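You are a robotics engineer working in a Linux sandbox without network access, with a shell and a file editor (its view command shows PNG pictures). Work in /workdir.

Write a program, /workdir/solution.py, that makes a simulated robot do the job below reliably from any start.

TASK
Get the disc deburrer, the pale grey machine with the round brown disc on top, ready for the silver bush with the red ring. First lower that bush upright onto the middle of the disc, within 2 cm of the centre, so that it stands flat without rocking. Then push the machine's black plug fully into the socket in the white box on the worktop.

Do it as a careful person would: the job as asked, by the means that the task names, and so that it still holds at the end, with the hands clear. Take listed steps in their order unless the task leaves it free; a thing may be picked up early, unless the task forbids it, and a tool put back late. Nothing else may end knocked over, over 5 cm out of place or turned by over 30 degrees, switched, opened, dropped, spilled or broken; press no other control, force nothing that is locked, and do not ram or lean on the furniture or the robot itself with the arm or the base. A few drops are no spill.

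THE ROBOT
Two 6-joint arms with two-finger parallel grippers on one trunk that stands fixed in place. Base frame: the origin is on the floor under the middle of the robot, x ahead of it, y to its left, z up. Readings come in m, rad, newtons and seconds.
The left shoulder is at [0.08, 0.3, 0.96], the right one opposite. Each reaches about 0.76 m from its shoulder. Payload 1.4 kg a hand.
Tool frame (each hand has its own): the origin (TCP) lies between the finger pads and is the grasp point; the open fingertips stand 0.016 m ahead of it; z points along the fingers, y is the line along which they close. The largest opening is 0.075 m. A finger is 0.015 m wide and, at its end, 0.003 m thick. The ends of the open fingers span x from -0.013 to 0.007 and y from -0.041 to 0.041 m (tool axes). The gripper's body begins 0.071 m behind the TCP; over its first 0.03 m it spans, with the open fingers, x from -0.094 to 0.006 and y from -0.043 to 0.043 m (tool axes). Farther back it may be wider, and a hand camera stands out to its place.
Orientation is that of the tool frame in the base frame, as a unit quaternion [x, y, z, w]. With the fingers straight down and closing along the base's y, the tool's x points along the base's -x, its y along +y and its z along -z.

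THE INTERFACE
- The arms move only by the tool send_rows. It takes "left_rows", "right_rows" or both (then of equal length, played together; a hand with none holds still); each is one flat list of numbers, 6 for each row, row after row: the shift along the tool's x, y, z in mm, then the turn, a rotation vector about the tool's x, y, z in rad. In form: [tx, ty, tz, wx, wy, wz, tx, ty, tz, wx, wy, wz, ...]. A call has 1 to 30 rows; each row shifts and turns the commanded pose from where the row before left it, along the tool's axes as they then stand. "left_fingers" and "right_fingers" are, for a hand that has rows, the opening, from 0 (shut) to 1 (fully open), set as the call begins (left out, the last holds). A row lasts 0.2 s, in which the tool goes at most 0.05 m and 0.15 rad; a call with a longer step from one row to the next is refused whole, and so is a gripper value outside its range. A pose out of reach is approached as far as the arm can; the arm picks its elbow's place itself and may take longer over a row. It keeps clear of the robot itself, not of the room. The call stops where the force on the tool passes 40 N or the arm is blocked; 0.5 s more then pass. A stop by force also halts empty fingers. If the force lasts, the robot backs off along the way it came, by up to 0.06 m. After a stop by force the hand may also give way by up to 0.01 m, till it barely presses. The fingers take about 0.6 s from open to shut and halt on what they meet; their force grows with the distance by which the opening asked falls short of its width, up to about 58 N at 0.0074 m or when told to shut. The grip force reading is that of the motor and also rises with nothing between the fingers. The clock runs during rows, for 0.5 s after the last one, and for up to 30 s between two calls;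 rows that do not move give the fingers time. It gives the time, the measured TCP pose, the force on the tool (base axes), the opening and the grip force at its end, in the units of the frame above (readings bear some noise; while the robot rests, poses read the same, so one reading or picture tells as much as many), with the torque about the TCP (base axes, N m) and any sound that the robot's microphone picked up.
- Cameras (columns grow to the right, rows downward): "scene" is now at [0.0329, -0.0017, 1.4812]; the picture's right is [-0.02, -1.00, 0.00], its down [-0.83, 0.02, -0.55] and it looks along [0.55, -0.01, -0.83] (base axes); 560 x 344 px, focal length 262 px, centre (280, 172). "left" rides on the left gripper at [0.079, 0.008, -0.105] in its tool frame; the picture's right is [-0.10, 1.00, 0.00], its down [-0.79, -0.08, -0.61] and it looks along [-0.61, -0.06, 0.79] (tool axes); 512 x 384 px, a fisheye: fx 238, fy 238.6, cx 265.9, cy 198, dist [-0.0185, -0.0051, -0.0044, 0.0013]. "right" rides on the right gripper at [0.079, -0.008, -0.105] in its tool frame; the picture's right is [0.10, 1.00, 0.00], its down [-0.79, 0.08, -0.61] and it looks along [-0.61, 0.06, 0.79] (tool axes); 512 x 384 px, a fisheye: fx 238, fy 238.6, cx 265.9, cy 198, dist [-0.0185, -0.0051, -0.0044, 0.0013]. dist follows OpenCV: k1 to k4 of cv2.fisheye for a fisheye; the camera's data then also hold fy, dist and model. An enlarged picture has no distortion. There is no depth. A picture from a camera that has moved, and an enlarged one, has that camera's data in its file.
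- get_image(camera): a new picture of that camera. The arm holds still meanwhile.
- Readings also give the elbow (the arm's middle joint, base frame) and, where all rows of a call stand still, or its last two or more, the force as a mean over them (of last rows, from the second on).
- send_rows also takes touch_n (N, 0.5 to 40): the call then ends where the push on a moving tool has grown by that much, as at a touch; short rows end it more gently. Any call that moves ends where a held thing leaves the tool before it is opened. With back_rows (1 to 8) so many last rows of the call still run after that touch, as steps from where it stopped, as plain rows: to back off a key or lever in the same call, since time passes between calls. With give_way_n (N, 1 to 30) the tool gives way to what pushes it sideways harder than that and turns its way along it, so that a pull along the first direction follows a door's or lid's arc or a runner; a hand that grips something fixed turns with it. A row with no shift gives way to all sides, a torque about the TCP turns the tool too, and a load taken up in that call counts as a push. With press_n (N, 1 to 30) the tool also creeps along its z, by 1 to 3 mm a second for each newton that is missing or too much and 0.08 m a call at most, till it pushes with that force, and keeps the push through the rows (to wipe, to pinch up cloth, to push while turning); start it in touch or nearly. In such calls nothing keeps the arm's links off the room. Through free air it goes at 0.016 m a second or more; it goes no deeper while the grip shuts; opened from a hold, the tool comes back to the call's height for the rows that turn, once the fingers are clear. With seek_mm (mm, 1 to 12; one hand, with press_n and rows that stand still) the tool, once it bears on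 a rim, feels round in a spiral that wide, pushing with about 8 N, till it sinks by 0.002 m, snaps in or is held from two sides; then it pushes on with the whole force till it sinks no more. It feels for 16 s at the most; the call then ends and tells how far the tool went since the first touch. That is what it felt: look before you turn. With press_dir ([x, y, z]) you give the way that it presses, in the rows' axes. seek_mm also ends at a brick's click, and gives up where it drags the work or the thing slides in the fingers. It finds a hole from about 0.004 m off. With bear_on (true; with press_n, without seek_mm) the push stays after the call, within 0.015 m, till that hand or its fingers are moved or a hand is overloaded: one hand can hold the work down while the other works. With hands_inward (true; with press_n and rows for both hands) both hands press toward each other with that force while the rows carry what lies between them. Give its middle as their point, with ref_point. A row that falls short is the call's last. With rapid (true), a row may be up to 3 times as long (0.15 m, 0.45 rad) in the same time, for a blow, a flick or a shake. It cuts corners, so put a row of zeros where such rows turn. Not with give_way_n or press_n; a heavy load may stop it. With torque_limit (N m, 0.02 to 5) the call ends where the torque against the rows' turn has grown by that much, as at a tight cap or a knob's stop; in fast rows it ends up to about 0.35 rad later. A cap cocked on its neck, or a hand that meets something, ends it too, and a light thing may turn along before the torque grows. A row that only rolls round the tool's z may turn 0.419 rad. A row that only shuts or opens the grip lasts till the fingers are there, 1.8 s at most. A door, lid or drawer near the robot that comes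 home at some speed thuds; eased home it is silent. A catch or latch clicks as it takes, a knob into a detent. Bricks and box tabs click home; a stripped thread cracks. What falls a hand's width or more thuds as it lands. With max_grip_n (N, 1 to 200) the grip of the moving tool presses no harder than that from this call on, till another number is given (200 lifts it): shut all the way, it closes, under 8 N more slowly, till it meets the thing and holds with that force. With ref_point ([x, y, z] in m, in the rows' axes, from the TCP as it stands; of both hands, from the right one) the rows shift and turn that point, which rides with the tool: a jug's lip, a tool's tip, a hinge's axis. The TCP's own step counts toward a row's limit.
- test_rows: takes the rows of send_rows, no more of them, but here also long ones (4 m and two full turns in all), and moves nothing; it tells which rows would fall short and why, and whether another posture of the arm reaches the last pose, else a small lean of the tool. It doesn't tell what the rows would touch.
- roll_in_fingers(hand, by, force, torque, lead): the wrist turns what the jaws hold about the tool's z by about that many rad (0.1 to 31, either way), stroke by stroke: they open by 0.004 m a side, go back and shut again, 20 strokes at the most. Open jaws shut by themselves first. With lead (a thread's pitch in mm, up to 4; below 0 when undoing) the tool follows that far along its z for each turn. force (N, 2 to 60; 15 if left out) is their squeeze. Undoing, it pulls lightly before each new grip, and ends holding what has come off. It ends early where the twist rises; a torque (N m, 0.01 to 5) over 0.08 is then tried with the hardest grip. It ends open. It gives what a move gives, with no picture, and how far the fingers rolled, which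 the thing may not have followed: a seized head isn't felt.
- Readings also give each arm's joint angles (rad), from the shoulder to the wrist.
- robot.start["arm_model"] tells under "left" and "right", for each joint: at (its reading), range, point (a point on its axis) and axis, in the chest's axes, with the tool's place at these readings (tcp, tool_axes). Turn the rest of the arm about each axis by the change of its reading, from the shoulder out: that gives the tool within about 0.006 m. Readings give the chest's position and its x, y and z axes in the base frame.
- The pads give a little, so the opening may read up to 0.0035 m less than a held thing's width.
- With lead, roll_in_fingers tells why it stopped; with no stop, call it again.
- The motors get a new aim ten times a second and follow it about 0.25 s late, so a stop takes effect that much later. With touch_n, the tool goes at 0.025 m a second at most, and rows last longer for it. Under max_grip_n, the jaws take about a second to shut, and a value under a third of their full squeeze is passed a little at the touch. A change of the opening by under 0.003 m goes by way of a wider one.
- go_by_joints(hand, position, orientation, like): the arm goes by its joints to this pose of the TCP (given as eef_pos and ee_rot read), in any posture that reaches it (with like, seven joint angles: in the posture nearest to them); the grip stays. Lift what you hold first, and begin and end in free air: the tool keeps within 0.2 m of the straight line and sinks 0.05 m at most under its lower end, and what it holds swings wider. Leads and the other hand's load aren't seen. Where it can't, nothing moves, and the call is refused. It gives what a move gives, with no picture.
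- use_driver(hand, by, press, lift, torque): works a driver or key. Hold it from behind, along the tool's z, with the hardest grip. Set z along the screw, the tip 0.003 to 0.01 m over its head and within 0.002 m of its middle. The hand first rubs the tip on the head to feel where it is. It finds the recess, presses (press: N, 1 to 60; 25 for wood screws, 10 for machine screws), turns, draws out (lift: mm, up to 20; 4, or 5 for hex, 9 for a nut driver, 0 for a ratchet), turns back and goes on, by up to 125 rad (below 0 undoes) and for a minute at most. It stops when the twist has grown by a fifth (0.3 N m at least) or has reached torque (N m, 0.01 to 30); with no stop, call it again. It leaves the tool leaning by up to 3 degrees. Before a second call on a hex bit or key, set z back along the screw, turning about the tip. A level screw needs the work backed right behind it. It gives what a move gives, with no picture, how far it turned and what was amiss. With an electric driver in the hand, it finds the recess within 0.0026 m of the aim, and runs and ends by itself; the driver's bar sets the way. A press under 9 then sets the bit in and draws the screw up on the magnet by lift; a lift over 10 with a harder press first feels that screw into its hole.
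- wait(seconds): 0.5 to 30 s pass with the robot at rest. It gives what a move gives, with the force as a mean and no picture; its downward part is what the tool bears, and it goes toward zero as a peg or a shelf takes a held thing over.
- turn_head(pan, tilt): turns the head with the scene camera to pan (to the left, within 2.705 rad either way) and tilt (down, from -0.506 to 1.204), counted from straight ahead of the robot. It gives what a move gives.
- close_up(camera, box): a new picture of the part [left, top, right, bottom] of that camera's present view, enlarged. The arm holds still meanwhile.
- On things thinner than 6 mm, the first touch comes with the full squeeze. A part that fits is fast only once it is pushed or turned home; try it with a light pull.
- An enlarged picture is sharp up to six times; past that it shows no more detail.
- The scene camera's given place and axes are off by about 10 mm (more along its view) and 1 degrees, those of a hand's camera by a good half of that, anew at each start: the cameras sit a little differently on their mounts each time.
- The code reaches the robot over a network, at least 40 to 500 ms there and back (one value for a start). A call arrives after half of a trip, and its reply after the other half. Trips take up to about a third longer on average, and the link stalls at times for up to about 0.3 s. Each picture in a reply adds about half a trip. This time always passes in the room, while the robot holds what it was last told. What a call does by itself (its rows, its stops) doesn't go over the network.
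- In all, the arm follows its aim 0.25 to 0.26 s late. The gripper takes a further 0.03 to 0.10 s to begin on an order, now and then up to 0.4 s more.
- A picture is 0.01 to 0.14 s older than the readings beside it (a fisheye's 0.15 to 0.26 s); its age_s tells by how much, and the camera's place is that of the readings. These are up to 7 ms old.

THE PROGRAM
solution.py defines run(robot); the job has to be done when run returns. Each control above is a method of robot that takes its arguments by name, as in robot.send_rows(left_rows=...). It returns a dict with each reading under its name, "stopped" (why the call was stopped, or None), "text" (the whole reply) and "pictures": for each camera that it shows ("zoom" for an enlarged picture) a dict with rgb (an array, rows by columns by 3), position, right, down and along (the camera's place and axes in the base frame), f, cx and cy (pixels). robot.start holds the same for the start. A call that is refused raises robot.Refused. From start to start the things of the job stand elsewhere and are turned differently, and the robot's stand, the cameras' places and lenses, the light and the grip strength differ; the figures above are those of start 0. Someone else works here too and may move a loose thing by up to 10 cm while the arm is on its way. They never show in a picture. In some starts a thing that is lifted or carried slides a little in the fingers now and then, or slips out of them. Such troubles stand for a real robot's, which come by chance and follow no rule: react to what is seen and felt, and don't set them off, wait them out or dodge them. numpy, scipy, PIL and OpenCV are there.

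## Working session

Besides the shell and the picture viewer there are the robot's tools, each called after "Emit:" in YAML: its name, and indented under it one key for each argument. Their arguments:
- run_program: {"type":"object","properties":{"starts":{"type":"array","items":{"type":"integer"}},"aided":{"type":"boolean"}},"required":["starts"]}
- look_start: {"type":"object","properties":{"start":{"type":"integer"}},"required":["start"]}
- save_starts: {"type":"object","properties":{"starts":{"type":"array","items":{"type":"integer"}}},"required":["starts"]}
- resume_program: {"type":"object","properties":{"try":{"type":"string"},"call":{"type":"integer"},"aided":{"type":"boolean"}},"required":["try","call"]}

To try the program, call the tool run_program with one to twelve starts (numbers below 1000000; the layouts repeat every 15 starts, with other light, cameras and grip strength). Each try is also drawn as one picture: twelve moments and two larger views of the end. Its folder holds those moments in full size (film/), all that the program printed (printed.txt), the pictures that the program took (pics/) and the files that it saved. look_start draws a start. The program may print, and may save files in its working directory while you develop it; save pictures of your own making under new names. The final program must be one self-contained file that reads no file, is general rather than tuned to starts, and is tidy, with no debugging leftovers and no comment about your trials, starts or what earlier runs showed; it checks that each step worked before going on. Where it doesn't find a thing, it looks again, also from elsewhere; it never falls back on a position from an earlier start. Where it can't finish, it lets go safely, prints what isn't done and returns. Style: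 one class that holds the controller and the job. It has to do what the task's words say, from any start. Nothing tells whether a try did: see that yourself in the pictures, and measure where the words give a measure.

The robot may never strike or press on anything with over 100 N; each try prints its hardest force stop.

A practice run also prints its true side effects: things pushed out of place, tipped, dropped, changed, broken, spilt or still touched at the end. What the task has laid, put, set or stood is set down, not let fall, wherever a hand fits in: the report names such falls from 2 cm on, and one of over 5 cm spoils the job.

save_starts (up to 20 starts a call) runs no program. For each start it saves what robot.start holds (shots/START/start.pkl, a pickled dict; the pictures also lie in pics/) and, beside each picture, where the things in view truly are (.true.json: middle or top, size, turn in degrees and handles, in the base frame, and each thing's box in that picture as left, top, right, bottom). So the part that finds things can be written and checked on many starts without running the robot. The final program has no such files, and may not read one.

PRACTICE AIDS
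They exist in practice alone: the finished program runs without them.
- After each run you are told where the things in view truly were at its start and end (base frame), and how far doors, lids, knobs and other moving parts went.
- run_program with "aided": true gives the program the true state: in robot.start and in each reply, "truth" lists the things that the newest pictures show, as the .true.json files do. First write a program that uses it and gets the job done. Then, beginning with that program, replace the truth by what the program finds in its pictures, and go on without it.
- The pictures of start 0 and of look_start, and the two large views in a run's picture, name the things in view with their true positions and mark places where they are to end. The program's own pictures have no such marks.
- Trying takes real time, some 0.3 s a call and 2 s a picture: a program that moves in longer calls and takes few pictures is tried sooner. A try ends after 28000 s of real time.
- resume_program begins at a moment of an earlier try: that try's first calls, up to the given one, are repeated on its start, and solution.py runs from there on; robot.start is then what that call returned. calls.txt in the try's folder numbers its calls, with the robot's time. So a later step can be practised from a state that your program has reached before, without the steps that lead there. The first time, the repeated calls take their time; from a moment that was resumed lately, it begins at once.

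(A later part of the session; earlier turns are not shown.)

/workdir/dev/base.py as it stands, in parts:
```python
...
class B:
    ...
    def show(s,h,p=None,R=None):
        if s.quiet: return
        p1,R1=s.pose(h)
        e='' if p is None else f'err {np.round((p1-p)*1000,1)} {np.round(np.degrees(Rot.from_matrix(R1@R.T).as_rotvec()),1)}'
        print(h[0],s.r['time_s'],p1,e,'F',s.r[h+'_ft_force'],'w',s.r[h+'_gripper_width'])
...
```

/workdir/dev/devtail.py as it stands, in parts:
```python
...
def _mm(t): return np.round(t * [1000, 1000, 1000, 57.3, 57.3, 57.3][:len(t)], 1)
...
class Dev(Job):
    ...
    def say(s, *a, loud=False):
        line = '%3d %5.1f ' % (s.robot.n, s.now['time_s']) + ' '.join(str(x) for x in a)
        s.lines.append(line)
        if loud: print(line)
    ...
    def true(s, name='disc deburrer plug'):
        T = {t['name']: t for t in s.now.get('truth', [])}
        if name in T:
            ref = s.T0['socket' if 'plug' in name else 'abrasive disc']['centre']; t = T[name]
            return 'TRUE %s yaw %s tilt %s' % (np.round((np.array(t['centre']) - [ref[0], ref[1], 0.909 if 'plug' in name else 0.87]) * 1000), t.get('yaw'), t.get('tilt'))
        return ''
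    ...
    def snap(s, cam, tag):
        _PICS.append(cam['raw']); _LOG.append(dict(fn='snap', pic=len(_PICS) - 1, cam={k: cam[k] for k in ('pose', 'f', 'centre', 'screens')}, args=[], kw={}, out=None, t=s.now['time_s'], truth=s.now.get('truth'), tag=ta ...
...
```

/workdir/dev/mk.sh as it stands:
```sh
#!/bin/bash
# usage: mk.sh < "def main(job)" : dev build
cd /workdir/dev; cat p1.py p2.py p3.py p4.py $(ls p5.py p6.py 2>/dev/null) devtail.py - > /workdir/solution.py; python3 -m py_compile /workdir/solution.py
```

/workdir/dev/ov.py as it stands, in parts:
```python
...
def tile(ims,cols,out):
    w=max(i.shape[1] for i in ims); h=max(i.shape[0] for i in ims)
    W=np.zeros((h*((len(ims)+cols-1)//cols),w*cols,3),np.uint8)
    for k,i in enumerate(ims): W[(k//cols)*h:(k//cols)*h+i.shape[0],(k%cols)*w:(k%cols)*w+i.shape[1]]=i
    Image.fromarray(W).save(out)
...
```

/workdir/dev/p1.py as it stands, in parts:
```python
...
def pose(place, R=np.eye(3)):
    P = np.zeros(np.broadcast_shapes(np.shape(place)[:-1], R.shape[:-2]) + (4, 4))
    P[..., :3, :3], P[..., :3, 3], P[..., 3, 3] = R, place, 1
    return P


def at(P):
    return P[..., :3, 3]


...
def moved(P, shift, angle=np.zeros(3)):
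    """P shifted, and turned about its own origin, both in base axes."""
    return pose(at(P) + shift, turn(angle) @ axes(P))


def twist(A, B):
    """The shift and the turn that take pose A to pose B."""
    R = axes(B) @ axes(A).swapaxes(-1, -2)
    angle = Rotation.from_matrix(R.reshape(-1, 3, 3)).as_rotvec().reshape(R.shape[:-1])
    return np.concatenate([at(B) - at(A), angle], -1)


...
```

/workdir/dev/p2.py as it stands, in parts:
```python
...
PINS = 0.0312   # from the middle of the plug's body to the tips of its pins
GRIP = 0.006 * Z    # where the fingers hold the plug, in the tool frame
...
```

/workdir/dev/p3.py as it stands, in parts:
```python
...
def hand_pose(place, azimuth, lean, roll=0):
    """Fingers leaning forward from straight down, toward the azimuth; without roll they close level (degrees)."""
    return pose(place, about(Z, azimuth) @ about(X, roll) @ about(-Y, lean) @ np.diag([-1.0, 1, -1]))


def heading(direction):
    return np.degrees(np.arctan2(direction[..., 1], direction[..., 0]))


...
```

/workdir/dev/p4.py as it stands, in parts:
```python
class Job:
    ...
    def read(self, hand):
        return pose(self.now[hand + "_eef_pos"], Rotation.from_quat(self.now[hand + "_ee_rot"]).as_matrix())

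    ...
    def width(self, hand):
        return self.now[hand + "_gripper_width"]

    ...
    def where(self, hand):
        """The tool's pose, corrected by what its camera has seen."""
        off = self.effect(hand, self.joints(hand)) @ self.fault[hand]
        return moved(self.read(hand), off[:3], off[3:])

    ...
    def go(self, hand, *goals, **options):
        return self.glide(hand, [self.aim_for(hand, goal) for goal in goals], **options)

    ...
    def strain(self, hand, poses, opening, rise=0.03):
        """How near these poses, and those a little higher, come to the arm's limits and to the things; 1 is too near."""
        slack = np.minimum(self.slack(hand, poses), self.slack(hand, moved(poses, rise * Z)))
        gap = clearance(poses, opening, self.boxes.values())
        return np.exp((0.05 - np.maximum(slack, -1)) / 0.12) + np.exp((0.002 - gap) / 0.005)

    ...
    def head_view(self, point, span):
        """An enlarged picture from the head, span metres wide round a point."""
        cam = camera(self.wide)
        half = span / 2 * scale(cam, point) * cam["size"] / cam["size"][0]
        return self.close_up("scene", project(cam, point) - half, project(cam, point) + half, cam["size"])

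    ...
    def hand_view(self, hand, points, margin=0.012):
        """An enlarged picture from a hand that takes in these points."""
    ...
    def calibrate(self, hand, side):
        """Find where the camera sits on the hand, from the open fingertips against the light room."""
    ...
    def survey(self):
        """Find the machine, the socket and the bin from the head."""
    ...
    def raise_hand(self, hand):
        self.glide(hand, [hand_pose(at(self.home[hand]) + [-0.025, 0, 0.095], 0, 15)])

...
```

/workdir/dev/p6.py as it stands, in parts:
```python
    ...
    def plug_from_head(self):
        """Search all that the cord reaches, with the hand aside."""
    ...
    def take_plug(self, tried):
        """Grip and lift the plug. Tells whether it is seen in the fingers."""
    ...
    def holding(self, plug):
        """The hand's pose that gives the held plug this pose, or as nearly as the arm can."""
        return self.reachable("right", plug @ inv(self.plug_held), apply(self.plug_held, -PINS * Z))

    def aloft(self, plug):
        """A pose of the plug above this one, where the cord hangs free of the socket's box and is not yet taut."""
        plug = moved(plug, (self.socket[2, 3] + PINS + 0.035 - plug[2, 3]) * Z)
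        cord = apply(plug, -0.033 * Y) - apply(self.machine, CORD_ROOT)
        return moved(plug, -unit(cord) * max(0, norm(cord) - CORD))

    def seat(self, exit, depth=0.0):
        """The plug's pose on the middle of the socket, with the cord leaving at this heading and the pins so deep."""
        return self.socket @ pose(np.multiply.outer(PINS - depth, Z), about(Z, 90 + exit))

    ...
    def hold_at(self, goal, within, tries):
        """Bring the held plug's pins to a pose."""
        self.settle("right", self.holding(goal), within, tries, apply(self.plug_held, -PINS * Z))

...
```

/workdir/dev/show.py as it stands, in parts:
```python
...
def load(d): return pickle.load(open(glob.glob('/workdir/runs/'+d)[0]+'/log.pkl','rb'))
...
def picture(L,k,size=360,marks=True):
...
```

```bash
cd /workdir/dev; cat p5.py p6.py
```

```text
    # ------------------------------------------------------------ the bush (left hand)

    def machine_bearings(self):
        corners = apply(self.machine, grid((-0.08, 0.08), (-0.085, 0.085), (-0.06, 0)))
        return self.bearings("left", self.hand_view("left", corners, 0.02), find_machine, self.machine)

    def bush_in(self, cam, centre, span):
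        """The bush where it stands within span of a centre, or None."""
        cam["screens"] = [self.boxes[name] for name in ("case", "bin") if name in self.boxes]
        found = find_bush(cam, pose(self.surface(centre, span, 0.002)), spread((0.01, 0.01, 0.003), 2))
        return found["pose"] if found["score"] > 0.45 else None

    def bush_from_head(self):
        for side in (0.1, 0, 0.25, -0.15):
            centre = at(self.machine) + [-0.03, side, -0.06]
            bush = self.bush_in(self.head_view(centre, 0.45), centre, 0.2)
            if bush is not None:
                return bush

    def bush_at_hand(self, expected, span, degrees):
        """The bush as the left camera sees it, near an expected pose, or None."""
        cam = self.hand_view("left", apply(expected, np.outer((0, 0.057), Z)), 0.025 + span)
        offsets, turns = np.linspace(-span, span, 13), np.radians(np.linspace(-degrees, degrees, 7))
        neck = moved(expected @ pose(NECK * Z), grid(offsets, offsets, offsets)[:, None], np.outer(turns, self.where("left")[:3, 1]))
        found = find_bush(cam, (neck @ pose(-NECK * Z)).reshape(-1, 4, 4), spread(0.006, 3))
        return found["pose"] if found["score"] > 0.45 else None

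    def plan_bush(self, bush):
        """The hand's pose on the bush's neck from which it also reaches the disc."""
        azimuth, lean = np.arange(-80, 51, 5)[:, None], np.arange(35, 81, 5)
        grips, ends = [hand_pose(at(P) + NECK * Z, azimuth, lean) @ pose(-0.003 * Z) for P in (bush, self.machine)]
        cost = self.strain("left", grips, 0.045, 0.12) + self.strain("left", ends, 0.045).min(0)
        cost += (azimuth / 250) ** 2 + (lean / 200) ** 2
        self.say('plan bush', np.round(cost.min(), 2), azimuth[cost.argmin() // len(lean)], lean[cost.argmin() % len(lean)], loud=True)
        return grips.reshape(-1, 4, 4)[cost.argmin()]

    def take_bush(self, bush):
        """Grip the bush by its neck. Tells whether the fingers hold it."""
        grip = self.plan_bush(bush)
        high = max(0.05, self.table + 0.17 - grip[2, 3])
        self.go("left", moved(grip, high * Z), opening=0.045)
        for rise, span in ((0.035, 0.012), (0, 0.008)):
            self.go("left", moved(grip, rise * Z), speed=0.08)
            self.settle("left", moved(grip, rise * Z), 0.002, 4)
            self.tag = 'rise %g' % rise
            seen = self.bush_at_hand(bush, span, 3)
            if seen is None:
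                return False
            shift = apply(seen, NECK * Z) - apply(bush, NECK * Z)
            self.say('bush shift', _mm(shift), 'tilt %.1f' % tilt(seen), self.true(BUSH))
            bush, grip = moved(bush, shift), moved(grip, shift)
        self.settle("left", grip)
        self.bush_held = inv(self.where("left")) @ bush
        return 0.019 < self.fingers("left", 0) < 0.037

    def set_bush(self):
        """Carry the held bush over the machine and lower it onto the middle of the disc."""
        here = self.where("left")
        bush, self.force["left"] = here @ self.bush_held, BUSH_WEIGHT
        if not self.go("left", moved(here, (self.machine[2, 3] + 0.03 - bush[2, 3]) * Z), speed=0.1):
            return False
        turns = np.arange(-100, 101, 5)
        for gap in (0.025, 0.012):
            self.tag = 'held %g' % gap
            bush = self.bush_at_hand(self.where("left") @ self.bush_held, 0.01, 20)
            if bush is None:
                return False
            self.say('in hand', _mm(twist(self.where('left') @ self.bush_held, bush)), self.width('left'), self.true(BUSH))
            self.bush_held = inv(self.where("left")) @ bush
            ends = pose(at(self.machine), about(Z, turns) @ axes(levelled(bush))) @ inv(self.bush_held)
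            end = ends[np.argmin(self.strain("left", ends, FULL) + (turns / 300) ** 2)]
            if not self.go("left", moved(end, 0.03 * Z), speed=0.1):
                return False
            self.settle("left", moved(end, gap * Z), 0.003, 3)
            self.machine_bearings()
            turns = np.zeros(1)
        self.settle("left", moved(end, 0.004 * Z), 0.002, 4)
        self.say('low', self.true(BUSH), self.now['left_ft_force'])
        self.exert("left", -0.5, speed=0.03)
        for _ in range(4):
            before = self.where("left")[2, 3]
            self.say('down', _mm(twist(end, self.where('left'))), self.now['left_ft_force'])
            if not self.glide("left", [moved(self.aim["left"], -0.005 * Z)], 0.02):
                return False
            if before - self.where("left")[2, 3] < 0.001 and before < end[2, 3] + 0.004:
                break
        self.force["left"] = 0.0
        self.tag = 'down'; self.bush_at_hand(self.where("left") @ self.bush_held, 0.01, 20); self.say('down', self.true(BUSH))
        self.fingers("left", FULL)
        return True

    def let_go(self, hand, opening, rise):
        """Open the fingers and lift them clear."""
        self.fingers(hand, opening)
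        self.go(hand, moved(self.where(hand), rise * Z - 0.015 * unit(self.where(hand)[:3, 2] * [1, 1, 0])), speed=0.08)

    def stand_bush(self):
        self.calibrate("left", 1)
        for _ in range(6):
            self.go("left", hand_pose(at(self.machine) + [-0.18, 0.2, 0.1], -20, 45))
            self.tag = 'first'
            self.machine_bearings()
            bush = self.bush_from_head()
            if bush is None:
                raise RuntimeError("the bush is not to be seen")
            self.say('bush from head', _mm(at(bush) - at(self.machine)), self.true(BUSH), loud=True)
            if norm(at(bush) - at(self.machine)) < 0.012 and tilt(bush) < 8:
                self.boxes["bush"] = (bush @ pose(0.029 * Z), (0.018, 0.018, 0.029))
                return
            if self.take_bush(bush) and self.set_bush():
                self.go("left", self.where("left") @ pose(-0.05 * Z), speed=0.08)
            else:
                self.say('failed', self.width('left'), self.true(BUSH), loud=True)
                self.let_go("left", 0.045, 0.11)
        raise RuntimeError("the bush does not stand on the middle of the disc")

    # ------------------------------------------------------------ the plug (right hand)

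    def socket_bearings(self, margin=0.012):
        corners = apply(self.socket, grid((-0.042, 0.042), (-0.042, 0.042), [0]))
        cam = self.hand_view("right", corners, margin)
        cam["screens"] = [(self.plug, (0.02, 0.022, 0.014))]
        if self.bearings("right", cam, find_socket, self.socket):
            self.white["right"] = self.plate_colour(cam)
            return True
        return False

    def plate_colour(self, cam):
        uv = project(cam, apply(self.socket, 0.033 * about(Z, np.arange(12) * 30) @ X))
        return np.median(sample(cam["rgb"], uv), 0)

    def plug_in(self, cam, name, poses, sigma, trust):
        """Take the plug's pose from a picture. Tells whether it shows."""
        cam["screens"] = [self.boxes["socket"], self.boxes["case"]]
        found = find_plug(cam, poses, self.white[name], sigma, self.plug, trust)
        if found["score"]:
            P = found["pose"]
            self.say('plug %s %.2f %.2f w%.0f' % (self.tag, found['score'], found['plain'], found['worth']), _mm(apply(P, -0.0103 * Z) - at(self.socket)), 'yaw %.0f tilt %.0f' % (heading(P[:3, 0]), tilt(P)), self.true())
        if found["score"] < 0.55 or found["worth"] < 8:
            return False
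        self.plug = found["pose"]
        return True

    def plug_from_head(self):
        """Search all that the cord reaches, with the hand aside."""
        self.go("right", hand_pose(at(self.socket) + [-0.08, -0.15, 0.12], 45, 45))
        self.tag = 'aside'
        self.socket_bearings(0.05)
        centre = at(self.socket) + [0.07, 0, 0]
        cam = self.head_view(centre, 0.3)
        self.white["scene"], self.plug = self.plate_colour(cam), pose(centre)
        places = self.surface(centre, 0.11, 0.004)
        places = places[places[:, 2] < self.socket[2, 3] + 0.001]
        for lean in (0, 45):
            self.tag = 'head'
            poses = resting(places, leanings(lean, 15)[:, None] @ about(Z, np.arange(0, 180, 15)))
            if self.plug_in(cam, "scene", poses, spread((0.005, 0.005, 0.002), 8), 0):
                self.tag = 'head2'
                if self.plug_near(self.head_view(at(self.plug), 0.15), "scene", 0.016, 1):
                    return
        raise RuntimeError("the plug is not to be seen")

    def plug_near(self, cam, name, span, trust):
        poses = resting(self.surface(at(self.plug), span, 0.004), leanings(45, 15)[:, None] @ about(Z, np.arange(0, 180, 15)))
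        poses = np.concatenate([poses, self.seat(0, np.arange(0, 0.02, 0.002))])
        return self.plug_in(cam, name, poses, spread((0.005, 0.005, 0.002), 8), trust)

    def plug_at_hand(self, span):
        self.socket_bearings()
        return self.plug_near(self.hand_view("right", at(self.plug), 0.035 + span), "right", span, 3)

    def plug_in_fingers(self, span, degrees, trust):
        """Find how the plug lies in the fingers. Gripped flat on its sides, it can only swing."""
        here, held, flat = self.where("right"), self.plug_held, self.width("right") < 0.0363
        swings = np.radians(np.arange(-degrees, degrees + 1, 5 if flat else 10))
        others, offsets = [0] if flat else swings, np.arange(-span, span + 0.001, 0.003)
        if flat:
            held = moved(held, 0, np.cross(held[:3, 0], Y) * np.sign(held[1, 0]))
        poses = moved(held, grid(offsets, np.array([-0.002, 0, 0.002]) - held[1, 3], offsets)[:, None], grid(others, swings, others))
        sigma = np.kron(np.eye(2), axes(here)) * spread(0.004, (0.7, 6, 0.7) if flat else 6)
        self.plug = here @ held
        cam = self.hand_view("right", at(self.plug) - 0.005 * Z, 0.045)
        if not self.plug_in(cam, "right", here @ poses.reshape(-1, 4, 4), sigma, trust):
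            return False
        self.plug_held = inv(here) @ self.plug
        self.say('held', _mm(at(self.plug_held)), 'axis', _mm(self.plug_held[1, :3]), self.width('right'))
        return True

    def stand(self, exit):
        """The plug's pose on the worktop behind the socket, with the cord leaving at this heading."""
        return self.socket @ pose([0.088, -0.015, self.table - self.socket[2, 3] + PINS], about(Z, 90 + exit))

    def prospects(self, held):
        """For ways of holding the plug: the cost of the best next step, and its heading then (NaN: into the socket)."""
        exits, azimuths, leans = np.arange(-140, 151, 5), np.arange(-60, 111, 5), np.arange(10, 76, 5)
        fingers = inv(held)[:, :3, 2]
        lean = np.degrees(np.arctan2(norm(fingers[:, :2], axis=1), -fingers[:, 2]))[:, None]
        azimuth = (heading(fingers)[:, None] + np.r_[0, exits] + 90 + 180) % 360 - 180
        places = np.array([at(self.seat(0, 0.006)), at(self.stand(0))]) + 0.003 * Z
        costs = self.strain("right", hand_pose(places[:, None, None], azimuths[:, None], leans) @ pose(-GRIP), 0.055, 0.01)
        costs[0] += ((leans - 33) / 35) ** 2
        i, j = np.round((azimuth + 60) / 5).astype(int) + 1, np.round((lean - 10) / 5).astype(int) + 1
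        costs = np.pad(costs, ((0, 0), (1, 1), (1, 1)), constant_values=99)
        cost = costs[np.r_[0, np.ones_like(exits)], i.clip(0, len(azimuths) + 1), j.clip(0, len(leans) + 1)]
        cost[:, 1:] += np.interp(np.abs(exits - 18), (0, 30, 60, 90, 120, 200), (2, 2.1, 2.5, 3.5, 4.8, 6))
        return cost.min(1), np.r_[np.nan, exits][cost.argmin(1)]

    def plan_plug(self, tried):
        """Choose how to grip the plug: flat on its sides, over a diagonal, or by a corner beside the cord."""
        azimuth, lean, roll = grid(np.arange(-50, 101, 5), np.arange(15, 66, 5), np.arange(-30, 31, 10)).T
        hands = hand_pose(at(self.plug) + 0.003 * self.plug[:3, 2], azimuth, lean, roll)
        closing = hands[:, :3, 1] @ axes(self.plug)
        angle = np.abs(heading(np.abs(closing)))[:, None]
        costs = [0, 0.4, 0.7] + ((angle - [0, 42, 90]) / [25, 20, 14]) ** 2 + (closing[:, 2:] / 0.25) ** 2
        kind = costs.argmin(1)
        line = unit(closing * np.array([X, X + Y, Y])[kind]) @ axes(self.plug).T
        plugs = moved(self.plug, 0, np.cross(line, hands[:, :3, 1]))
        back = np.cross(line, self.plug[:3, 2])
        back *= -np.sign((back * hands[:, :3, 2]).sum(1, keepdims=True))
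        hands = moved(hands, 0.018 * back * (kind == 2)[:, None]) @ pose(-GRIP)
        opening = np.array([0.058, 0.068, 0.056])[kind]
        future, exits = self.prospects(inv(hands) @ plugs)
        cost = costs.min(1) + future + (roll / 40) ** 2
        for before in tried:
            cost += 0.5 * np.exp(-(norm(twist(before, hands) / spread(0.02, 20), axis=1)) ** 2)
        use = np.argsort(cost)[:1500]
        strain = self.strain("right", hands[use], opening[use], 0.01)
        best = use[np.argmin(cost[use] + strain)]
        self.say('plan', 'ADB'[kind[best]], 'e %.0f' % heading(-self.plug[:3, 1]), azimuth[best], lean[best], roll[best], 'cost %.2f future %.2f strain %.2f' % (costs[best].min(), future[best], strain[np.argmin(cost[use] + strain)]), 'next', exits[best], loud=True)
        self.plug_held = inv(hands[best]) @ plugs[best]
        return hands[best], opening[best]

    def take_plug(self, tried):
        """Grip and lift the plug. Tells whether it is seen in the fingers."""
        for _ in range(3):
            planned = self.plug
            grip, opening = self.plan_plug(tried)
            here = self.where("right")
            above = self.reachable("right", moved(grip, 0.05 * Z))
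            self.go("right", self.reachable("right", moved(here, max(0, above[2, 3] - here[2, 3]) * Z)), above, opening=opening)
            self.settle("right", above, (0.003, 0.003, 0.006), 2)
            self.tag = 'hover'
            if not self.plug_at_hand(0.024):
                return False
            if norm(twist(planned, self.plug) / spread(0.012, 10)) < 1:
                break
        tried.append(grip)
        grip = moved(grip, at(self.plug) - at(planned))
        self.settle("right", self.reachable("right", moved(grip, 0.025 * Z)), (0.002, 0.002, 0.006), 3)
        self.settle("right", grip, 0.002, 4)
        self.say('at', self.true()); self.snap(self.hand_view("right", at(self.plug), 0.05), 'at')
        width = self.fingers("right", 0)
        self.say('width', width, self.true(), loud=True)
        if not 0.03 < width < 0.058:
            return False
        self.tag = 'lifted'
        if self.go("right", self.reachable("right", moved(grip, 0.03 * Z)), speed=0.06):
            self.plug_in_fingers(0.009, 40, 3)
        return self.holds_plug()

    def holds_plug(self):
        return 0.03 < self.width("right") < 0.058

    def holding(self, plug):
        """The hand's pose that gives the held plug this pose, or as nearly as the arm can."""
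        return self.reachable("right", plug @ inv(self.plug_held), apply(self.plug_held, -PINS * Z))

    def aloft(self, plug):
        """A pose of the plug above this one, where the cord hangs free of the socket's box and is not yet taut."""
        plug = moved(plug, (self.socket[2, 3] + PINS + 0.035 - plug[2, 3]) * Z)
        cord = apply(plug, -0.033 * Y) - apply(self.machine, CORD_ROOT)
        return moved(plug, -unit(cord) * max(0, norm(cord) - CORD))

    def seat(self, exit, depth=0.0):
        """The plug's pose on the middle of the socket, with the cord leaving at this heading and the pins so deep."""
        return self.socket @ pose(np.multiply.outer(PINS - depth, Z), about(Z, 90 + exit))

    def pins(self):
        """Where the plug's pins end, from the middle of the socket."""
        return apply(inv(self.socket) @ self.plug, -PINS * Z)

    def entered(self, depth):
        return norm(self.pins()[:2]) < 0.006 and self.pins()[2] < -depth and tilt(self.plug) < 12

    def hold_at(self, goal, within, tries):
        """Bring the held plug's pins to a pose."""
        self.settle("right", self.holding(goal), within, tries, apply(self.plug_held, -PINS * Z))

    def sight(self, span, degrees):
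        return self.holds_plug() and self.socket_bearings() and self.plug_in_fingers(span, degrees, 5)

    def carry_plug(self, goal, gap, high):
        start = self.where("right") @ self.plug_held
        way = twist(start, goal)
        path = [self.aloft(moved(start, move * way[:3], spin * way[3:])) for move, spin in ((0, 0), (0.3, 0.7), (1, 1))]
        self.go("right", *[self.holding(P) for P in path * high + [moved(goal, (gap + 0.006) * Z)]], speed=0.1)
        if self.holds_plug():
            self.hold_at(moved(goal, gap * Z), (0.003, 0.003, 0.005), 3)

    def put_plug(self):
        """Put the held plug into the socket, or if the hand cannot turn it that far, stand it down better turned."""
        exit = self.prospects(self.plug_held[None])[1][0]
        self.say('put', exit, loud=True)
        over_socket = bool(np.isnan(exit))
        if over_socket:
            self.carry_plug(self.seat(0), 0.008, True)
            self.tag = 'over'
            if self.sight(0.006, 20) and self.insert(self.seat(0)):
                return
            exit = 0
        if self.holds_plug():
            self.carry_plug(self.stand(exit), 0.014, over_socket)
            self.tag = 'turned'
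            self.sight(0.006, 20)
            self.hold_at(moved(self.stand(exit), 0.002 * Z), (0.004, 0.004, 0.003), 3)
            self.exert("right", -1.5, speed=0.03)
            self.say('stand', self.true(), loud=True)

    def insert(self, goal):
        """Feel for the holes, each time allowing for where the pins came down before. Tells whether they are in."""
        allowance = -0.001 * X
        for _ in range(5):
            self.hold_at(moved(goal, allowance + 0.004 * Z), (0.0015, 0.0015, 0.003), 4)
            self.tag = 'aim'
            if not self.sight(0.003, 10):
                return False
            self.hold_at(moved(goal, allowance + 0.002 * Z), (0.001, 0.0008, 0.003), 5)
            self.say('aimed', _mm(apply(self.where('right') @ self.plug_held, -PINS * Z) - at(self.socket)), self.true(), loud=True)
            self.glide("right", [moved(self.aim["right"], -0.005 * Z)], 0.02)
            self.exert("right", -9, speed=0.05)
            self.ease("right")
            self.tag = 'pushed'
            if not self.sight(0.003, 10):
                return False
            self.say('pushed', _mm(self.pins()), self.true(), loud=True)
            tips, eye = apply(self.plug, -PINS * Z), at(self.where("right") @ self.mount["right"])
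            landed = eye + (tips - eye) * (self.socket[2, 3] - eye[2]) / (tips - eye)[2] - at(self.socket)
            if self.entered(0.002) and landed @ unit(tips - eye) < -0.005:
                self.exert("right", -17, speed=0.05)
                self.ease("right")
                return True
            allowance = np.clip(allowance - 0.7 * landed, -0.006, 0.006)
            self.exert("right", 0)
            self.glide("right", [moved(self.aim["right"], 0.006 * Z)], 0.03)
        return False

    def press_home(self):
        """Push on the plug's back with the shut fingertips."""
        tip, top = np.array([0.005, 0, 0.016]), apply(self.plug, 0.012 * Z)
        azimuth, lean = grid(np.arange(-20, 41, 5), np.arange(10, 60, 5)).T
        poses = hand_pose(np.r_[at(self.socket)[:2], top[2]], azimuth, lean) @ pose(-tip)
        goal = poses[np.argmin(self.strain("right", poses, 0.0) + (lean / 70) ** 2)]
        self.go("right", moved(goal, 0.025 * Z), speed=0.08, opening=0)
        self.settle("right", moved(goal, 0.01 * Z), (0.003, 0.003, 0.005), 2, tip)
        self.socket_bearings()
        self.settle("right", moved(goal, 0.003 * Z), (0.0015, 0.0015, 0.004), 4, tip)
        self.glide("right", [moved(self.aim["right"], -0.006 * Z)], 0.03)
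        if self.exert("right", -8) and self.exert("right", -15):
            aim = self.aim["right"]
            way = unit(at(self.loaded("right", aim, self.joints("right"), -Z)) - at(aim))
            for creep in (0.055, 0.075):
                if self.snapped or not self.send("right", [self.aim["right"]] * 12, press_n=30, press_dir=list(way @ axes(aim))):
                    break
                self.aim["right"] = moved(aim, creep * way)
                self.say('pressed', self.now['right_ft_force'], _mm(apply(self.where('right'), tip) - at(self.socket)), self.true(), loud=True)
        self.force["right"], clear = 0.0, self.reachable("right", moved(goal, 0.045 * Z) @ pose(0 * Z, about(-Y, 10)))
        if not self.go("right", clear, speed=0.2):
            self.go("right", clear)
        self.aim["right"] = self.read("right")

    def step_back(self):
        """Let go of the plug, rise clear of it and see where it is."""
        self.fingers("right", 0.068)
        self.say('open', self.true(), loud=True)
        self.force["right"], here = 0.0, self.where("right")
        high = moved(here, max(0.01, self.socket[2, 3] + 0.075 - here[2, 3]) * Z)
        view = hand_pose(at(self.socket) + [0, 0, 0.085], 10, 30)
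        self.go("right", self.reachable("right", high), self.reachable("right", view), speed=0.1)
        self.tag = 'left'
        if not self.plug_at_hand(0.032):
            self.plug_from_head()

    def plug_up(self):
        self.raise_hand("right")
        self.calibrate("right", -1)
        self.plug_from_head()
        tried = []
        for _ in range(8):
            if self.entered(0.006):
                self.press_home()
            elif self.take_plug(tried):
                self.put_plug()
            self.step_back()
            if self.entered(0.015) and self.snapped:
                self.say('DONE', _mm(self.pins()), self.true(), loud=True)
                return
        raise RuntimeError("the plug is not in its socket")
```

```bash
cd /workdir/dev; cat devtail.py exp5.py exp6.py show.py t_plan.py
```

```text
# ================= dev only
import pickle as _pk, time as _tm
np.set_printoptions(precision=1, suppress=True, linewidth=170)
_LOG = []
BUSH = 'red-ringed short bush'
_PICS = []
def _mm(t): return np.round(t * [1000, 1000, 1000, 57.3, 57.3, 57.3][:len(t)], 1)
_camera = camera
def camera(p):
    c = _camera(p); c['raw'] = p['rgb']; return c
_fit = fit
def _logged(name):
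    f = globals()[name]
    def g(cam, *a, **k):
        r = f(cam, *a, **k)
        if not any(cam['raw'] is p for p in _PICS): _PICS.append(cam['raw'])
        _LOG.append(dict(fn=name, pic=[cam['raw'] is p for p in _PICS].index(True), cam={k: cam[k] for k in ('pose', 'f', 'centre', 'screens')},
                         args=[x if not (isinstance(x, np.ndarray) and x.size > 200000) else None for x in a], kw=k, out=r, t=_JOB[0].now['time_s'], truth=_JOB[0].now.get('truth'), tag=_JOB[0].tag))
        return r
    globals()[name] = g
for _n in ('find_socket', 'find_machine', 'find_bush', 'find_plug', 'find_held_plug'):
    if _n in globals(): _logged(_n)
_JOB = [None]
class Dev(Job):
    tag = ''
    def __init__(s, robot):
        _JOB[0] = s; s.lines = []; s.moves = []; super().__init__(robot)
    def say(s, *a, loud=False):
        line = '%3d %5.1f ' % (s.robot.n, s.now['time_s']) + ' '.join(str(x) for x in a)
        s.lines.append(line)
        if loud: print(line)
    def send(s, hand, aims, opening=None, **o):
        ok = super().send(hand, aims, opening, **o)
        s.moves.append((hand, s.aim[hand], s.read(hand), s.where(hand), s.joints(hand), s.now[hand + '_ft_force'], s.width(hand), s.now['time_s']))
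        if not ok or 'hear' in s.now['text'] or 'sound' in s.now['text']: s.say('SEND', hand, ok, str(s.now['stopped'])[:85], [l[:90] for l in s.now['text'].split('\n') if 'reach' in l or 'sound' in l or 'hear' in l], loud=True)
        return ok
    def settle(s, hand, goal, *a, **k):
        n = len(s.moves); ok = super().settle(hand, goal, *a, **k)
        s.say('settle', hand, ok, len(s.moves) - n, _mm(twist(goal, s.where(hand))), 'lead', _mm(twist(s.read(hand), s.aim[hand])))
        return ok
    def bearings(s, hand, cam, finder, known):
        b = s.where(hand); ok = super().bearings(hand, cam, finder, known)
        s.say('bearings', hand, ok, '%.2f %.2f' % (_LOG[-1]['out']['score'], _LOG[-1]['out']['shown']), _mm(twist(b, s.where(hand))))
        return ok
    def true(s, name='disc deburrer plug'):
        T = {t['name']: t for t in s.now.get('truth', [])}
        if name in T:
            ref = s.T0['socket' if 'plug' in name else 'abrasive disc']['centre']; t = T[name]
            return 'TRUE %s yaw %s tilt %s' % (np.round((np.array(t['centre']) - [ref[0], ref[1], 0.909 if 'plug' in name else 0.87]) * 1000), t.get('yaw'), t.get('tilt'))
        return ''
    def close_up(s, name, low, high, size):
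        low, high = np.clip(low, 0, size - 20), np.clip(high, 20, size)
        r = s.robot.close_up(camera=name, box=[int(v) for v in np.r_[low, np.maximum(high, low + 20)]])
        if 'truth' in r: s.now['truth'] = r['truth']
        return camera(r['pictures']['zoom'])
    def snap(s, cam, tag):
        _PICS.append(cam['raw']); _LOG.append(dict(fn='snap', pic=len(_PICS) - 1, cam={k: cam[k] for k in ('pose', 'f', 'centre', 'screens')}, args=[], kw={}, out=None, t=s.now['time_s'], truth=s.now.get('truth'), tag=tag))
    def dump(s):
        state = {k: v for k, v in s.__dict__.items() if k not in ('robot', 'now')}
        _pk.dump(dict(log=_LOG, pics=_PICS, state=state), open('log.pkl', 'wb'))
        open('lines.txt', 'w').write('\n'.join(s.lines) + '\n')
import copy as _cp
class _Counted:
    def __init__(s, robot): s.r = robot; s.n = 0; s.start = robot.start; s.Refused = robot.Refused; s.shots = {}
    def __getattr__(s, name):
        f = getattr(s.r, name)
        def g(**k):
            if _JOB[0] is not None:
                s.shots[s.n] = _cp.deepcopy({k: v for k, v in _JOB[0].__dict__.items() if k not in ('robot', 'now', 'lines', 'moves', 'wide', 'fisheye')})
            s.n += 1
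            return f(**k)
        return g
def run(robot):
    robot = _Counted(robot)
    if 'RESUME' in globals():
        old = _pk.load(open('/workdir/runs/%s/log.pkl' % RESUME[0], 'rb'))
        job = Dev.__new__(Dev); job.__dict__.update(old['state']); job.__dict__.update(old['state'].get('shots', {}).get(RESUME[1], {}))
        job.robot, job.now, job.lines, job.moves = robot, dict(old['state'].get('last', {}), **robot.start), [], []; _JOB[0] = job; job.shots = None; job.last = None
        robot.n = RESUME[1]
    else:
        job = Dev(robot)
        job.T0 = {t['name']: t for t in robot.start.get('truth', [])}
    try:
        main(job)
    finally:
        job.shots = robot.shots; job.last = {k: v for k, v in job.now.items() if k != 'pictures'}
        job.dump()
PUSH=(-8,-14,-18,-21,-24,-27,-30)
def main(job):
    job.survey(); job.plug_up()
def main(job):
    job.survey(); job.raise_hand('right'); job.calibrate('right',-1); job.plug_from_head()
    if job.take_plug([]): job.put_plug()
    job.fingers('right',0.068); job.say('open',job.true(),loud=True)
    job.force['right']=0.; job.go('right',job.reachable('right',moved(job.where('right'),0.05*Z)),speed=0.06); job.say('up',job.true(),loud=True)
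    job.tag='left'; job.plug_at_hand(0.024); job.say('end',job.true(),loud=True)
# show.py run_dir [fn substr] [first:last] : tiles the logged fits
exec(open('/workdir/dev/dv.py').read())
import glob
SH=dict(find_socket='socket_outline',find_machine='machine_outline',find_bush='bush_outline',find_plug='plug_outline',find_held_plug='held_outline')
def load(d): return pickle.load(open(glob.glob('/workdir/runs/'+d)[0]+'/log.pkl','rb'))
def camof(L,e):
    c=e['cam']; R=axes(c['pose'])
    cam=camera(dict(rgb=L['pics'][e['pic']],right=R[:,0],down=R[:,1],along=R[:,2],position=at(c['pose']),f=c['f'],cx=c['centre'][0],cy=c['centre'][1])); cam['screens']=c['screens']; return cam
def picture(L,k,size=360,marks=True):
    rgb=L['pics'][k]; im=gam(rgb,0.7).copy(); txt=''
    for e in L['log']:
        if e['pic']!=k: continue
        o=e['out']; o=o[0][0] if isinstance(o,tuple) else o
        txt=txt or '%d t%.0f %s'%(k,e['t'],e['tag'])
        if o and o['pose'] is not None:
            txt+=' %s%.2f'%(e['fn'][5],o['score'])
            _,uv,_,_,_,w,_=seen_as(camof(L,e),globals()[SH[e['fn']]],o['pose'])
            for q in uv[w>0]*marks: cv2.circle(im,tuple(int(round(x*16)) for x in q),16,(0,255,0) if e['fn'] in('find_socket','find_machine') else (255,0,255),-1,cv2.LINE_AA,4)
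    if rgb.shape[0]!=344: im=im[::-1,::-1]
    im=cv2.resize(im,None,fx=size/im.shape[1],fy=size/im.shape[1],interpolation=cv2.INTER_AREA).copy()
    cv2.putText(im,txt,(3,14),0,0.45,(0,0,0),3); cv2.putText(im,txt,(3,14),0,0.45,(255,255,0),1)
    return im
if __name__=='__main__':
    ims=[]; size=int(sys.argv[1])
    for spec in sys.argv[2:]:
        d,_,sel=spec.partition('@'); L=load(d); ks=list(range(len(L['pics'])))
        if sel: ks=eval('ks[%s]'%sel) if ':' in sel else [ks[int(i)] for i in sel.split(',')]
        ims+=[picture(L,k,size) for k in ks]
    tile(ims,max(1,min(len(ims),1300//size)),'/workdir/dev/t.png')
exec(open('/workdir/dev/show.py').read().split("if __name__")[0])
exec(open('/workdir/dev/p4.py').read()+open('/workdir/dev/p6.py').read())
Job.say=lambda s,*a,**k: print(*a,end=' | ')
lay=[(75,30,-91),(73,-13,-99),(109,7,-55),(94,12,-65),(89,9,-1),(81,-19,141),(95,7,64),(72,-16,-78),(85,-5,137),(103,2,-117),(92,-35,24),(109,26,122),(114,11,6),(106,-4,-87),(87,-32,-167)]
for k,(x,y,e) in enumerate(lay):
    d={1:'028_start5',5:'028_start5',13:'024_start13',8:'028_start8',10:'028_start8',14:'028_start8',9:'028_start9'}.get(k,'028_start11')
    job=Job.__new__(Job); job.__dict__.update(load(d)['state'])
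    job.plug=job.socket@pose([x/1000,y/1000,-0.0078],about(Z,90+e)); print(k,end=': ')
    for _ in range(4):
        job.plan_plug([]); ex=job.prospects(job.plug_held[None])[1][0]
        if np.isnan(ex): break
        job.plug=job.stand(ex)
    print()
```

View /workdir/start0/pics/000_scene.png

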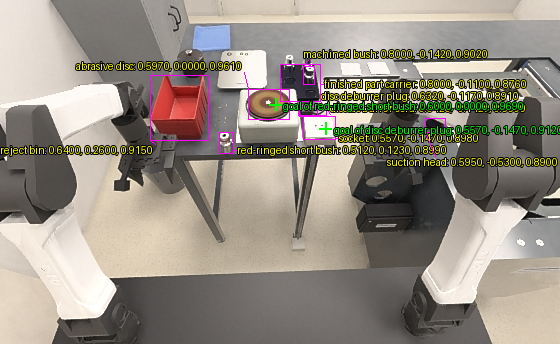

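```bash
cd /workdir/dev; cat > exp7.py <<'EOF'
def prospects(self, held):
    azimuths, leans = np.arange(-60, 111, 5), np.arange(10, 76, 5)
    fingers = inv(held)[:, :3, 2]
    lean = np.degrees(np.arctan2(norm(fingers[:, :2], axis=1), -fingers[:, 2]))
    azimuth = (heading(fingers) + 180 + 90 + 180) % 360 - 180
    costs = self.strain("right", hand_pose(at(self.seat(0, 0.006)) + 0.003 * Z, azimuths[:, None], leans) @ pose(-GRIP), 0.055, 0.01)
    costs += ((leans - 33) / 35) ** 2
    i, j = np.round((azimuth + 60) / 5).astype(int) + 1, np.round((lean - 10) / 5).astype(int) + 1
    costs = np.pad(costs, ((1, 1), (1, 1)), constant_values=99)
    cost = costs[i.clip(0, len(azimuths) + 1), j.clip(0, len(leans) + 1)]
    return cost, np.nan * cost
Dev.prospects = prospects
def main(job):
    job.survey(); job.raise_hand('right'); job.calibrate('right',-1); job.plug_from_head()
    job.snap(job.head_view(at(job.socket)+[0.05,0.02,0],0.22),'start')
    if not job.take_plug([]): return
    start = job.where('right') @ job.plug_held
    goal = job.seat(180); way = twist(start, goal)
    def lead(): return _mm(twist(job.read('right'), job.aim['right']))
    job.go('right', job.holding(job.aloft(start)), speed=0.1); job.say('aloft', lead(), job.true(), loud=True)
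    for move, spin in ((0.3, 0.7), (0.5, 1), (0.7, 1), (0.85, 1), (1, 1)):
        P = moved(start, move * way[:3], spin * way[3:]); P = moved(P, (job.socket[2, 3] + PINS + 0.02 - P[2, 3]) * Z)
        job.go('right', job.holding(P), speed=0.1)
        job.snap(job.head_view(at(job.socket)+[0.05,0.02,0],0.22),'m%g' % move)
        job.say(move, lead(), job.now['right_ft_force'], job.width('right'), job.true(), loud=True)
    job.hold_at(moved(goal, 0.005 * Z), (0.003, 0.003, 0.005), 3)
    job.snap(job.hand_view('right', at(job.socket), 0.08), 'hand')
    job.say('end', lead(), job.now['right_ft_force'], job.width('right'), job.true(), loud=True)
EOF
bash mk.sh < exp7.py
```

```text
(no output)
```

Emit:
run_program:
  starts: [5,8]
  aided: true

```text
start 5: the program ran to its end; ended at 56 s after 39 calls; force stops 0; side effects: deburrer plug is still touched; deburrer cord is still touched; picture: runs/030_start5/film.png
truly, at the start (base frame, m): red-ringed short bush middle [0.561, 0.119, 0.899], turned -80.0 degrees; abrasive disc middle [0.647, 0.0, 0.961], turned to 0.0 degrees (shut 0.0, open 360.0); disc deburrer plug middle [0.688, -0.166, 0.891], turned -129.0 degrees; socket middle [0.607, -0.147, 0.898], turned 90.0 degrees; reject bin middle [0.69, 0.26, 0.915], turned 90.0 degrees; disc deburrer cord middle [0.665, -0.113, 0.901]; suction head middle [0.645, -0.53, 0.89], turned 90.0 degrees; vent button middle [0.645, -0.53, 0.922], slid to -0.0 (shut 0.0, open 0.003)
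truly, at the end (base frame, m): red-ringed short bush middle [0.561, 0.119, 0.899], turned -80.0 degrees; abrasive disc middle [0.647, 0.0, 0.961], turned to 0.0 degrees (shut 0.0, open 360.0); disc deburrer plug middle [0.636, -0.154, 0.936], turned -98.0 degrees; socket middle [0.607, -0.147, 0.898], turned 90.0 degrees; disc deburrer cord middle [0.647, -0.117, 0.913]; machined bush middle [0.85, -0.142, 0.902], turned 90.0 degrees; finished part carrier middle [0.85, -0.11, 0.876], turned 90.0 degrees; machined bush middle [0.918, -0.142, 0.902], turned 90.0 degrees; reject bin middle [0.69, 0.26, 0.915], turned 90.0 degrees; machined bush middle [0.918, -0.077, 0.902], turned 90.0 degrees; square cover plate middle [0.926, -0.31, 0.871], turned 86.0 degrees; suction head middle [0.645, -0.53, 0.89], turned 90.0 degrees; parts scale middle [0.92, 0.09, 0.879], turned 90.0 degrees; square cover plate middle [0.928, -0.415, 0.871], turned 91.0 degrees
truly, parts that move: abrasive disc turns from 0 (shut) to 360 (open) degrees: 0 at the start, 0 to 0 on the way, 0 at the end; vent button slides from 0 (shut) to 3 (open) mm: -0 at the start, -0 to -0 on the way, -0 at the end
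 13  13.4 plan D e 141 5 50 0 cost 0.41 future 0.30 strain 0.21 next nan
 24  36.8 width 0.0526 TRUE [ 80. -17. -18.] yaw -128.0 tilt 1
 27  43.3 aloft [ 4.8  1.3 25.5  0.8 -3.2  0.2] TRUE [ 73. -20.  29.] yaw -128.0 tilt 2
 29  45.3 0.3 [-6.5  0.4 24.1  1.3 -0.8  1.3] [-0.3, 2.0, -7.0] 0.0526 TRUE [ 62. -12.  16.] yaw -107.0 tilt 1
 31  47.5 0.5 [-14.4   0.6  23.8   1.4   0.9   1.7] [11.7, 4.5, -4.9] 0.0526 TRUE [55. -8. 16.] yaw -98.0 tilt 2
 33  49.5 0.7 [-21.4   1.9  18.6   1.    2.7   1.5] [15.3, 4.3, -4.6] 0.0526 TRUE [47. -8. 21.] yaw -98.0 tilt 4
 35  51.4 0.85 [-26.1   3.1  16.6   1.4   4.    1.8] [19.1, 4.2, -6.6] 0.0526 TRUE [40. -8. 23.] yaw -98.0 tilt 5
 37  53.2 1 [-31.5   5.   15.1   1.4   5.5   2.2] [20.3, 4.9, -8.0] 0.0526 TRUE [34. -8. 24.] yaw -98.0 tilt 7
 39  55.8 end [-56.1   9.3  13.9   2.9  10.5   4. ] [24.2, 7.0, -11.6] 0.0526 TRUE [29. -7. 27.] yaw -98.0 tilt 7

start 8: the program ran to its end; ended at 51 s after 37 calls; force stops 0; side effects: deburrer plug is still touched; deburrer cord is still touched; picture: runs/030_start8/film.png
truly, at the start (base frame, m): red-ringed short bush middle [0.485, 0.13, 0.899], turned 33.0 degrees; abrasive disc middle [0.547, 0.0, 0.961], turned to 0.0 degrees (shut 0.0, open 360.0); disc deburrer plug middle [0.592, -0.152, 0.892], turned -133.0 degrees; socket middle [0.507, -0.147, 0.898], turned 90.0 degrees; disc deburrer cord middle [0.59, -0.129, 0.891]; suction head middle [0.545, -0.53, 0.89], turned 90.0 degrees; vent button middle [0.545, -0.53, 0.922], slid to -0.0 (shut 0.0, open 0.003); reject bin middle [0.59, 0.26, 0.915], turned 90.0 degrees; machined bush middle [0.75, -0.142, 0.902], turned 90.0 degrees; finished part carrier middle [0.75, -0.11, 0.876], turned 90.0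 degrees; square cover plate middle [0.826, -0.31, 0.871], turned 86.0 degrees; square cover plate middle [0.828, -0.415, 0.871], turned 91.0 degrees; machined bush middle [0.818, -0.142, 0.902], turned 90.0 degrees
truly, at the end (base frame, m): red-ringed short bush middle [0.485, 0.13, 0.899], turned 33.0 degrees; abrasive disc middle [0.547, 0.0, 0.961], turned to 0.0 degrees (shut 0.0, open 360.0); disc deburrer plug middle [0.536, -0.149, 0.931], turned -92.0 degrees; socket middle [0.507, -0.147, 0.898], turned 90.0 degrees; disc deburrer cord middle [0.553, -0.116, 0.921]; machined bush middle [0.75, -0.142, 0.902], turned 90.0 degrees; finished part carrier middle [0.75, -0.11, 0.876], turned 90.0 degrees; reject bin middle [0.59, 0.26, 0.915], turned 90.0 degrees; machined bush middle [0.818, -0.142, 0.902], turned 90.0 degrees; machined bush middle [0.818, -0.077, 0.902], turned 90.0 degrees; square cover plate middle [0.826, -0.31, 0.871], turned 86.0 degrees; parts scale middle [0.82, 0.09, 0.879], turned 90.0 degrees; square cover plate middle [0.828, -0.415, 0.871], turned 91.0 degrees
truly, parts that move: abrasive disc turns from 0 (shut) to 360 (open) degrees: 0 at the start, 0 to 0 on the way, 0 at the end; vent button slides from 0 (shut) to 3 (open) mm: -0 at the start, -0 to -0 on the way, -0 at the end
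 13  12.7 plan D e 137 5 30 0 cost 0.51 future 0.10 strain 0.27 next nan
 22  32.3 width 0.0528 TRUE [ 85.  -5. -16.] yaw -133.0 tilt 5
 25  38.2 aloft [ 6.5 -1.1 19.8  0.2 -3.1 -0.3] TRUE [71.  0. 30.] yaw -131.0 tilt 10
 27  40.6 0.3 [-2.1  5.7 17.7  1.6 -1.4  1.2] [9.6, 2.7, -0.5] 0.0528 TRUE [ 59. -10.  21.] yaw -104.0 tilt 5
 29  42.6 0.5 [-10.4   4.9  16.8   1.9   0.6   1.1] [9.9, 2.9, -2.5] 0.0528 TRUE [52. -7. 22.] yaw -91.0 tilt 3
 31  44.4 0.7 [-16.6   5.2  17.1   1.4   1.4   0.8] [12.1, 2.6, -4.1] 0.0528 TRUE [43. -7. 21.] yaw -91.0 tilt 3
 33  46.0 0.85 [-22.4   4.1  15.9   1.2   2.8   0.9] [12.0, 2.9, -4.2] 0.0528 TRUE [38. -5. 22.] yaw -91.0 tilt 3
 35  47.6 1 [-29.4   3.3  15.5   1.2   4.1   1.2] [14.4, 3.8, -7.0] 0.0528 TRUE [34. -4. 22.] yaw -91.0 tilt 5
 37  50.0 end [-51.9   3.8  17.5   2.    8.3   2.3] [21.0, 6.7, -10.6] 0.0528 TRUE [29. -2. 22.] yaw -92.0 tilt 5
```

```bash
cd /workdir/dev; python3 - <<'EOF'
exec(open('/workdir/dev/show.py').read().split("if __name__")[0])
ims=[]
for d in ('030_start5','030_start8'):
    L=load(d)
    for e in L['log']:
        if e['fn']=='snap' and e['tag'] in('start','m0.3','m1'): ims.append(picture(L,e['pic'],430))
tile(ims,3,'/workdir/dev/t.png')
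EOF
```

```text
(no output)
```

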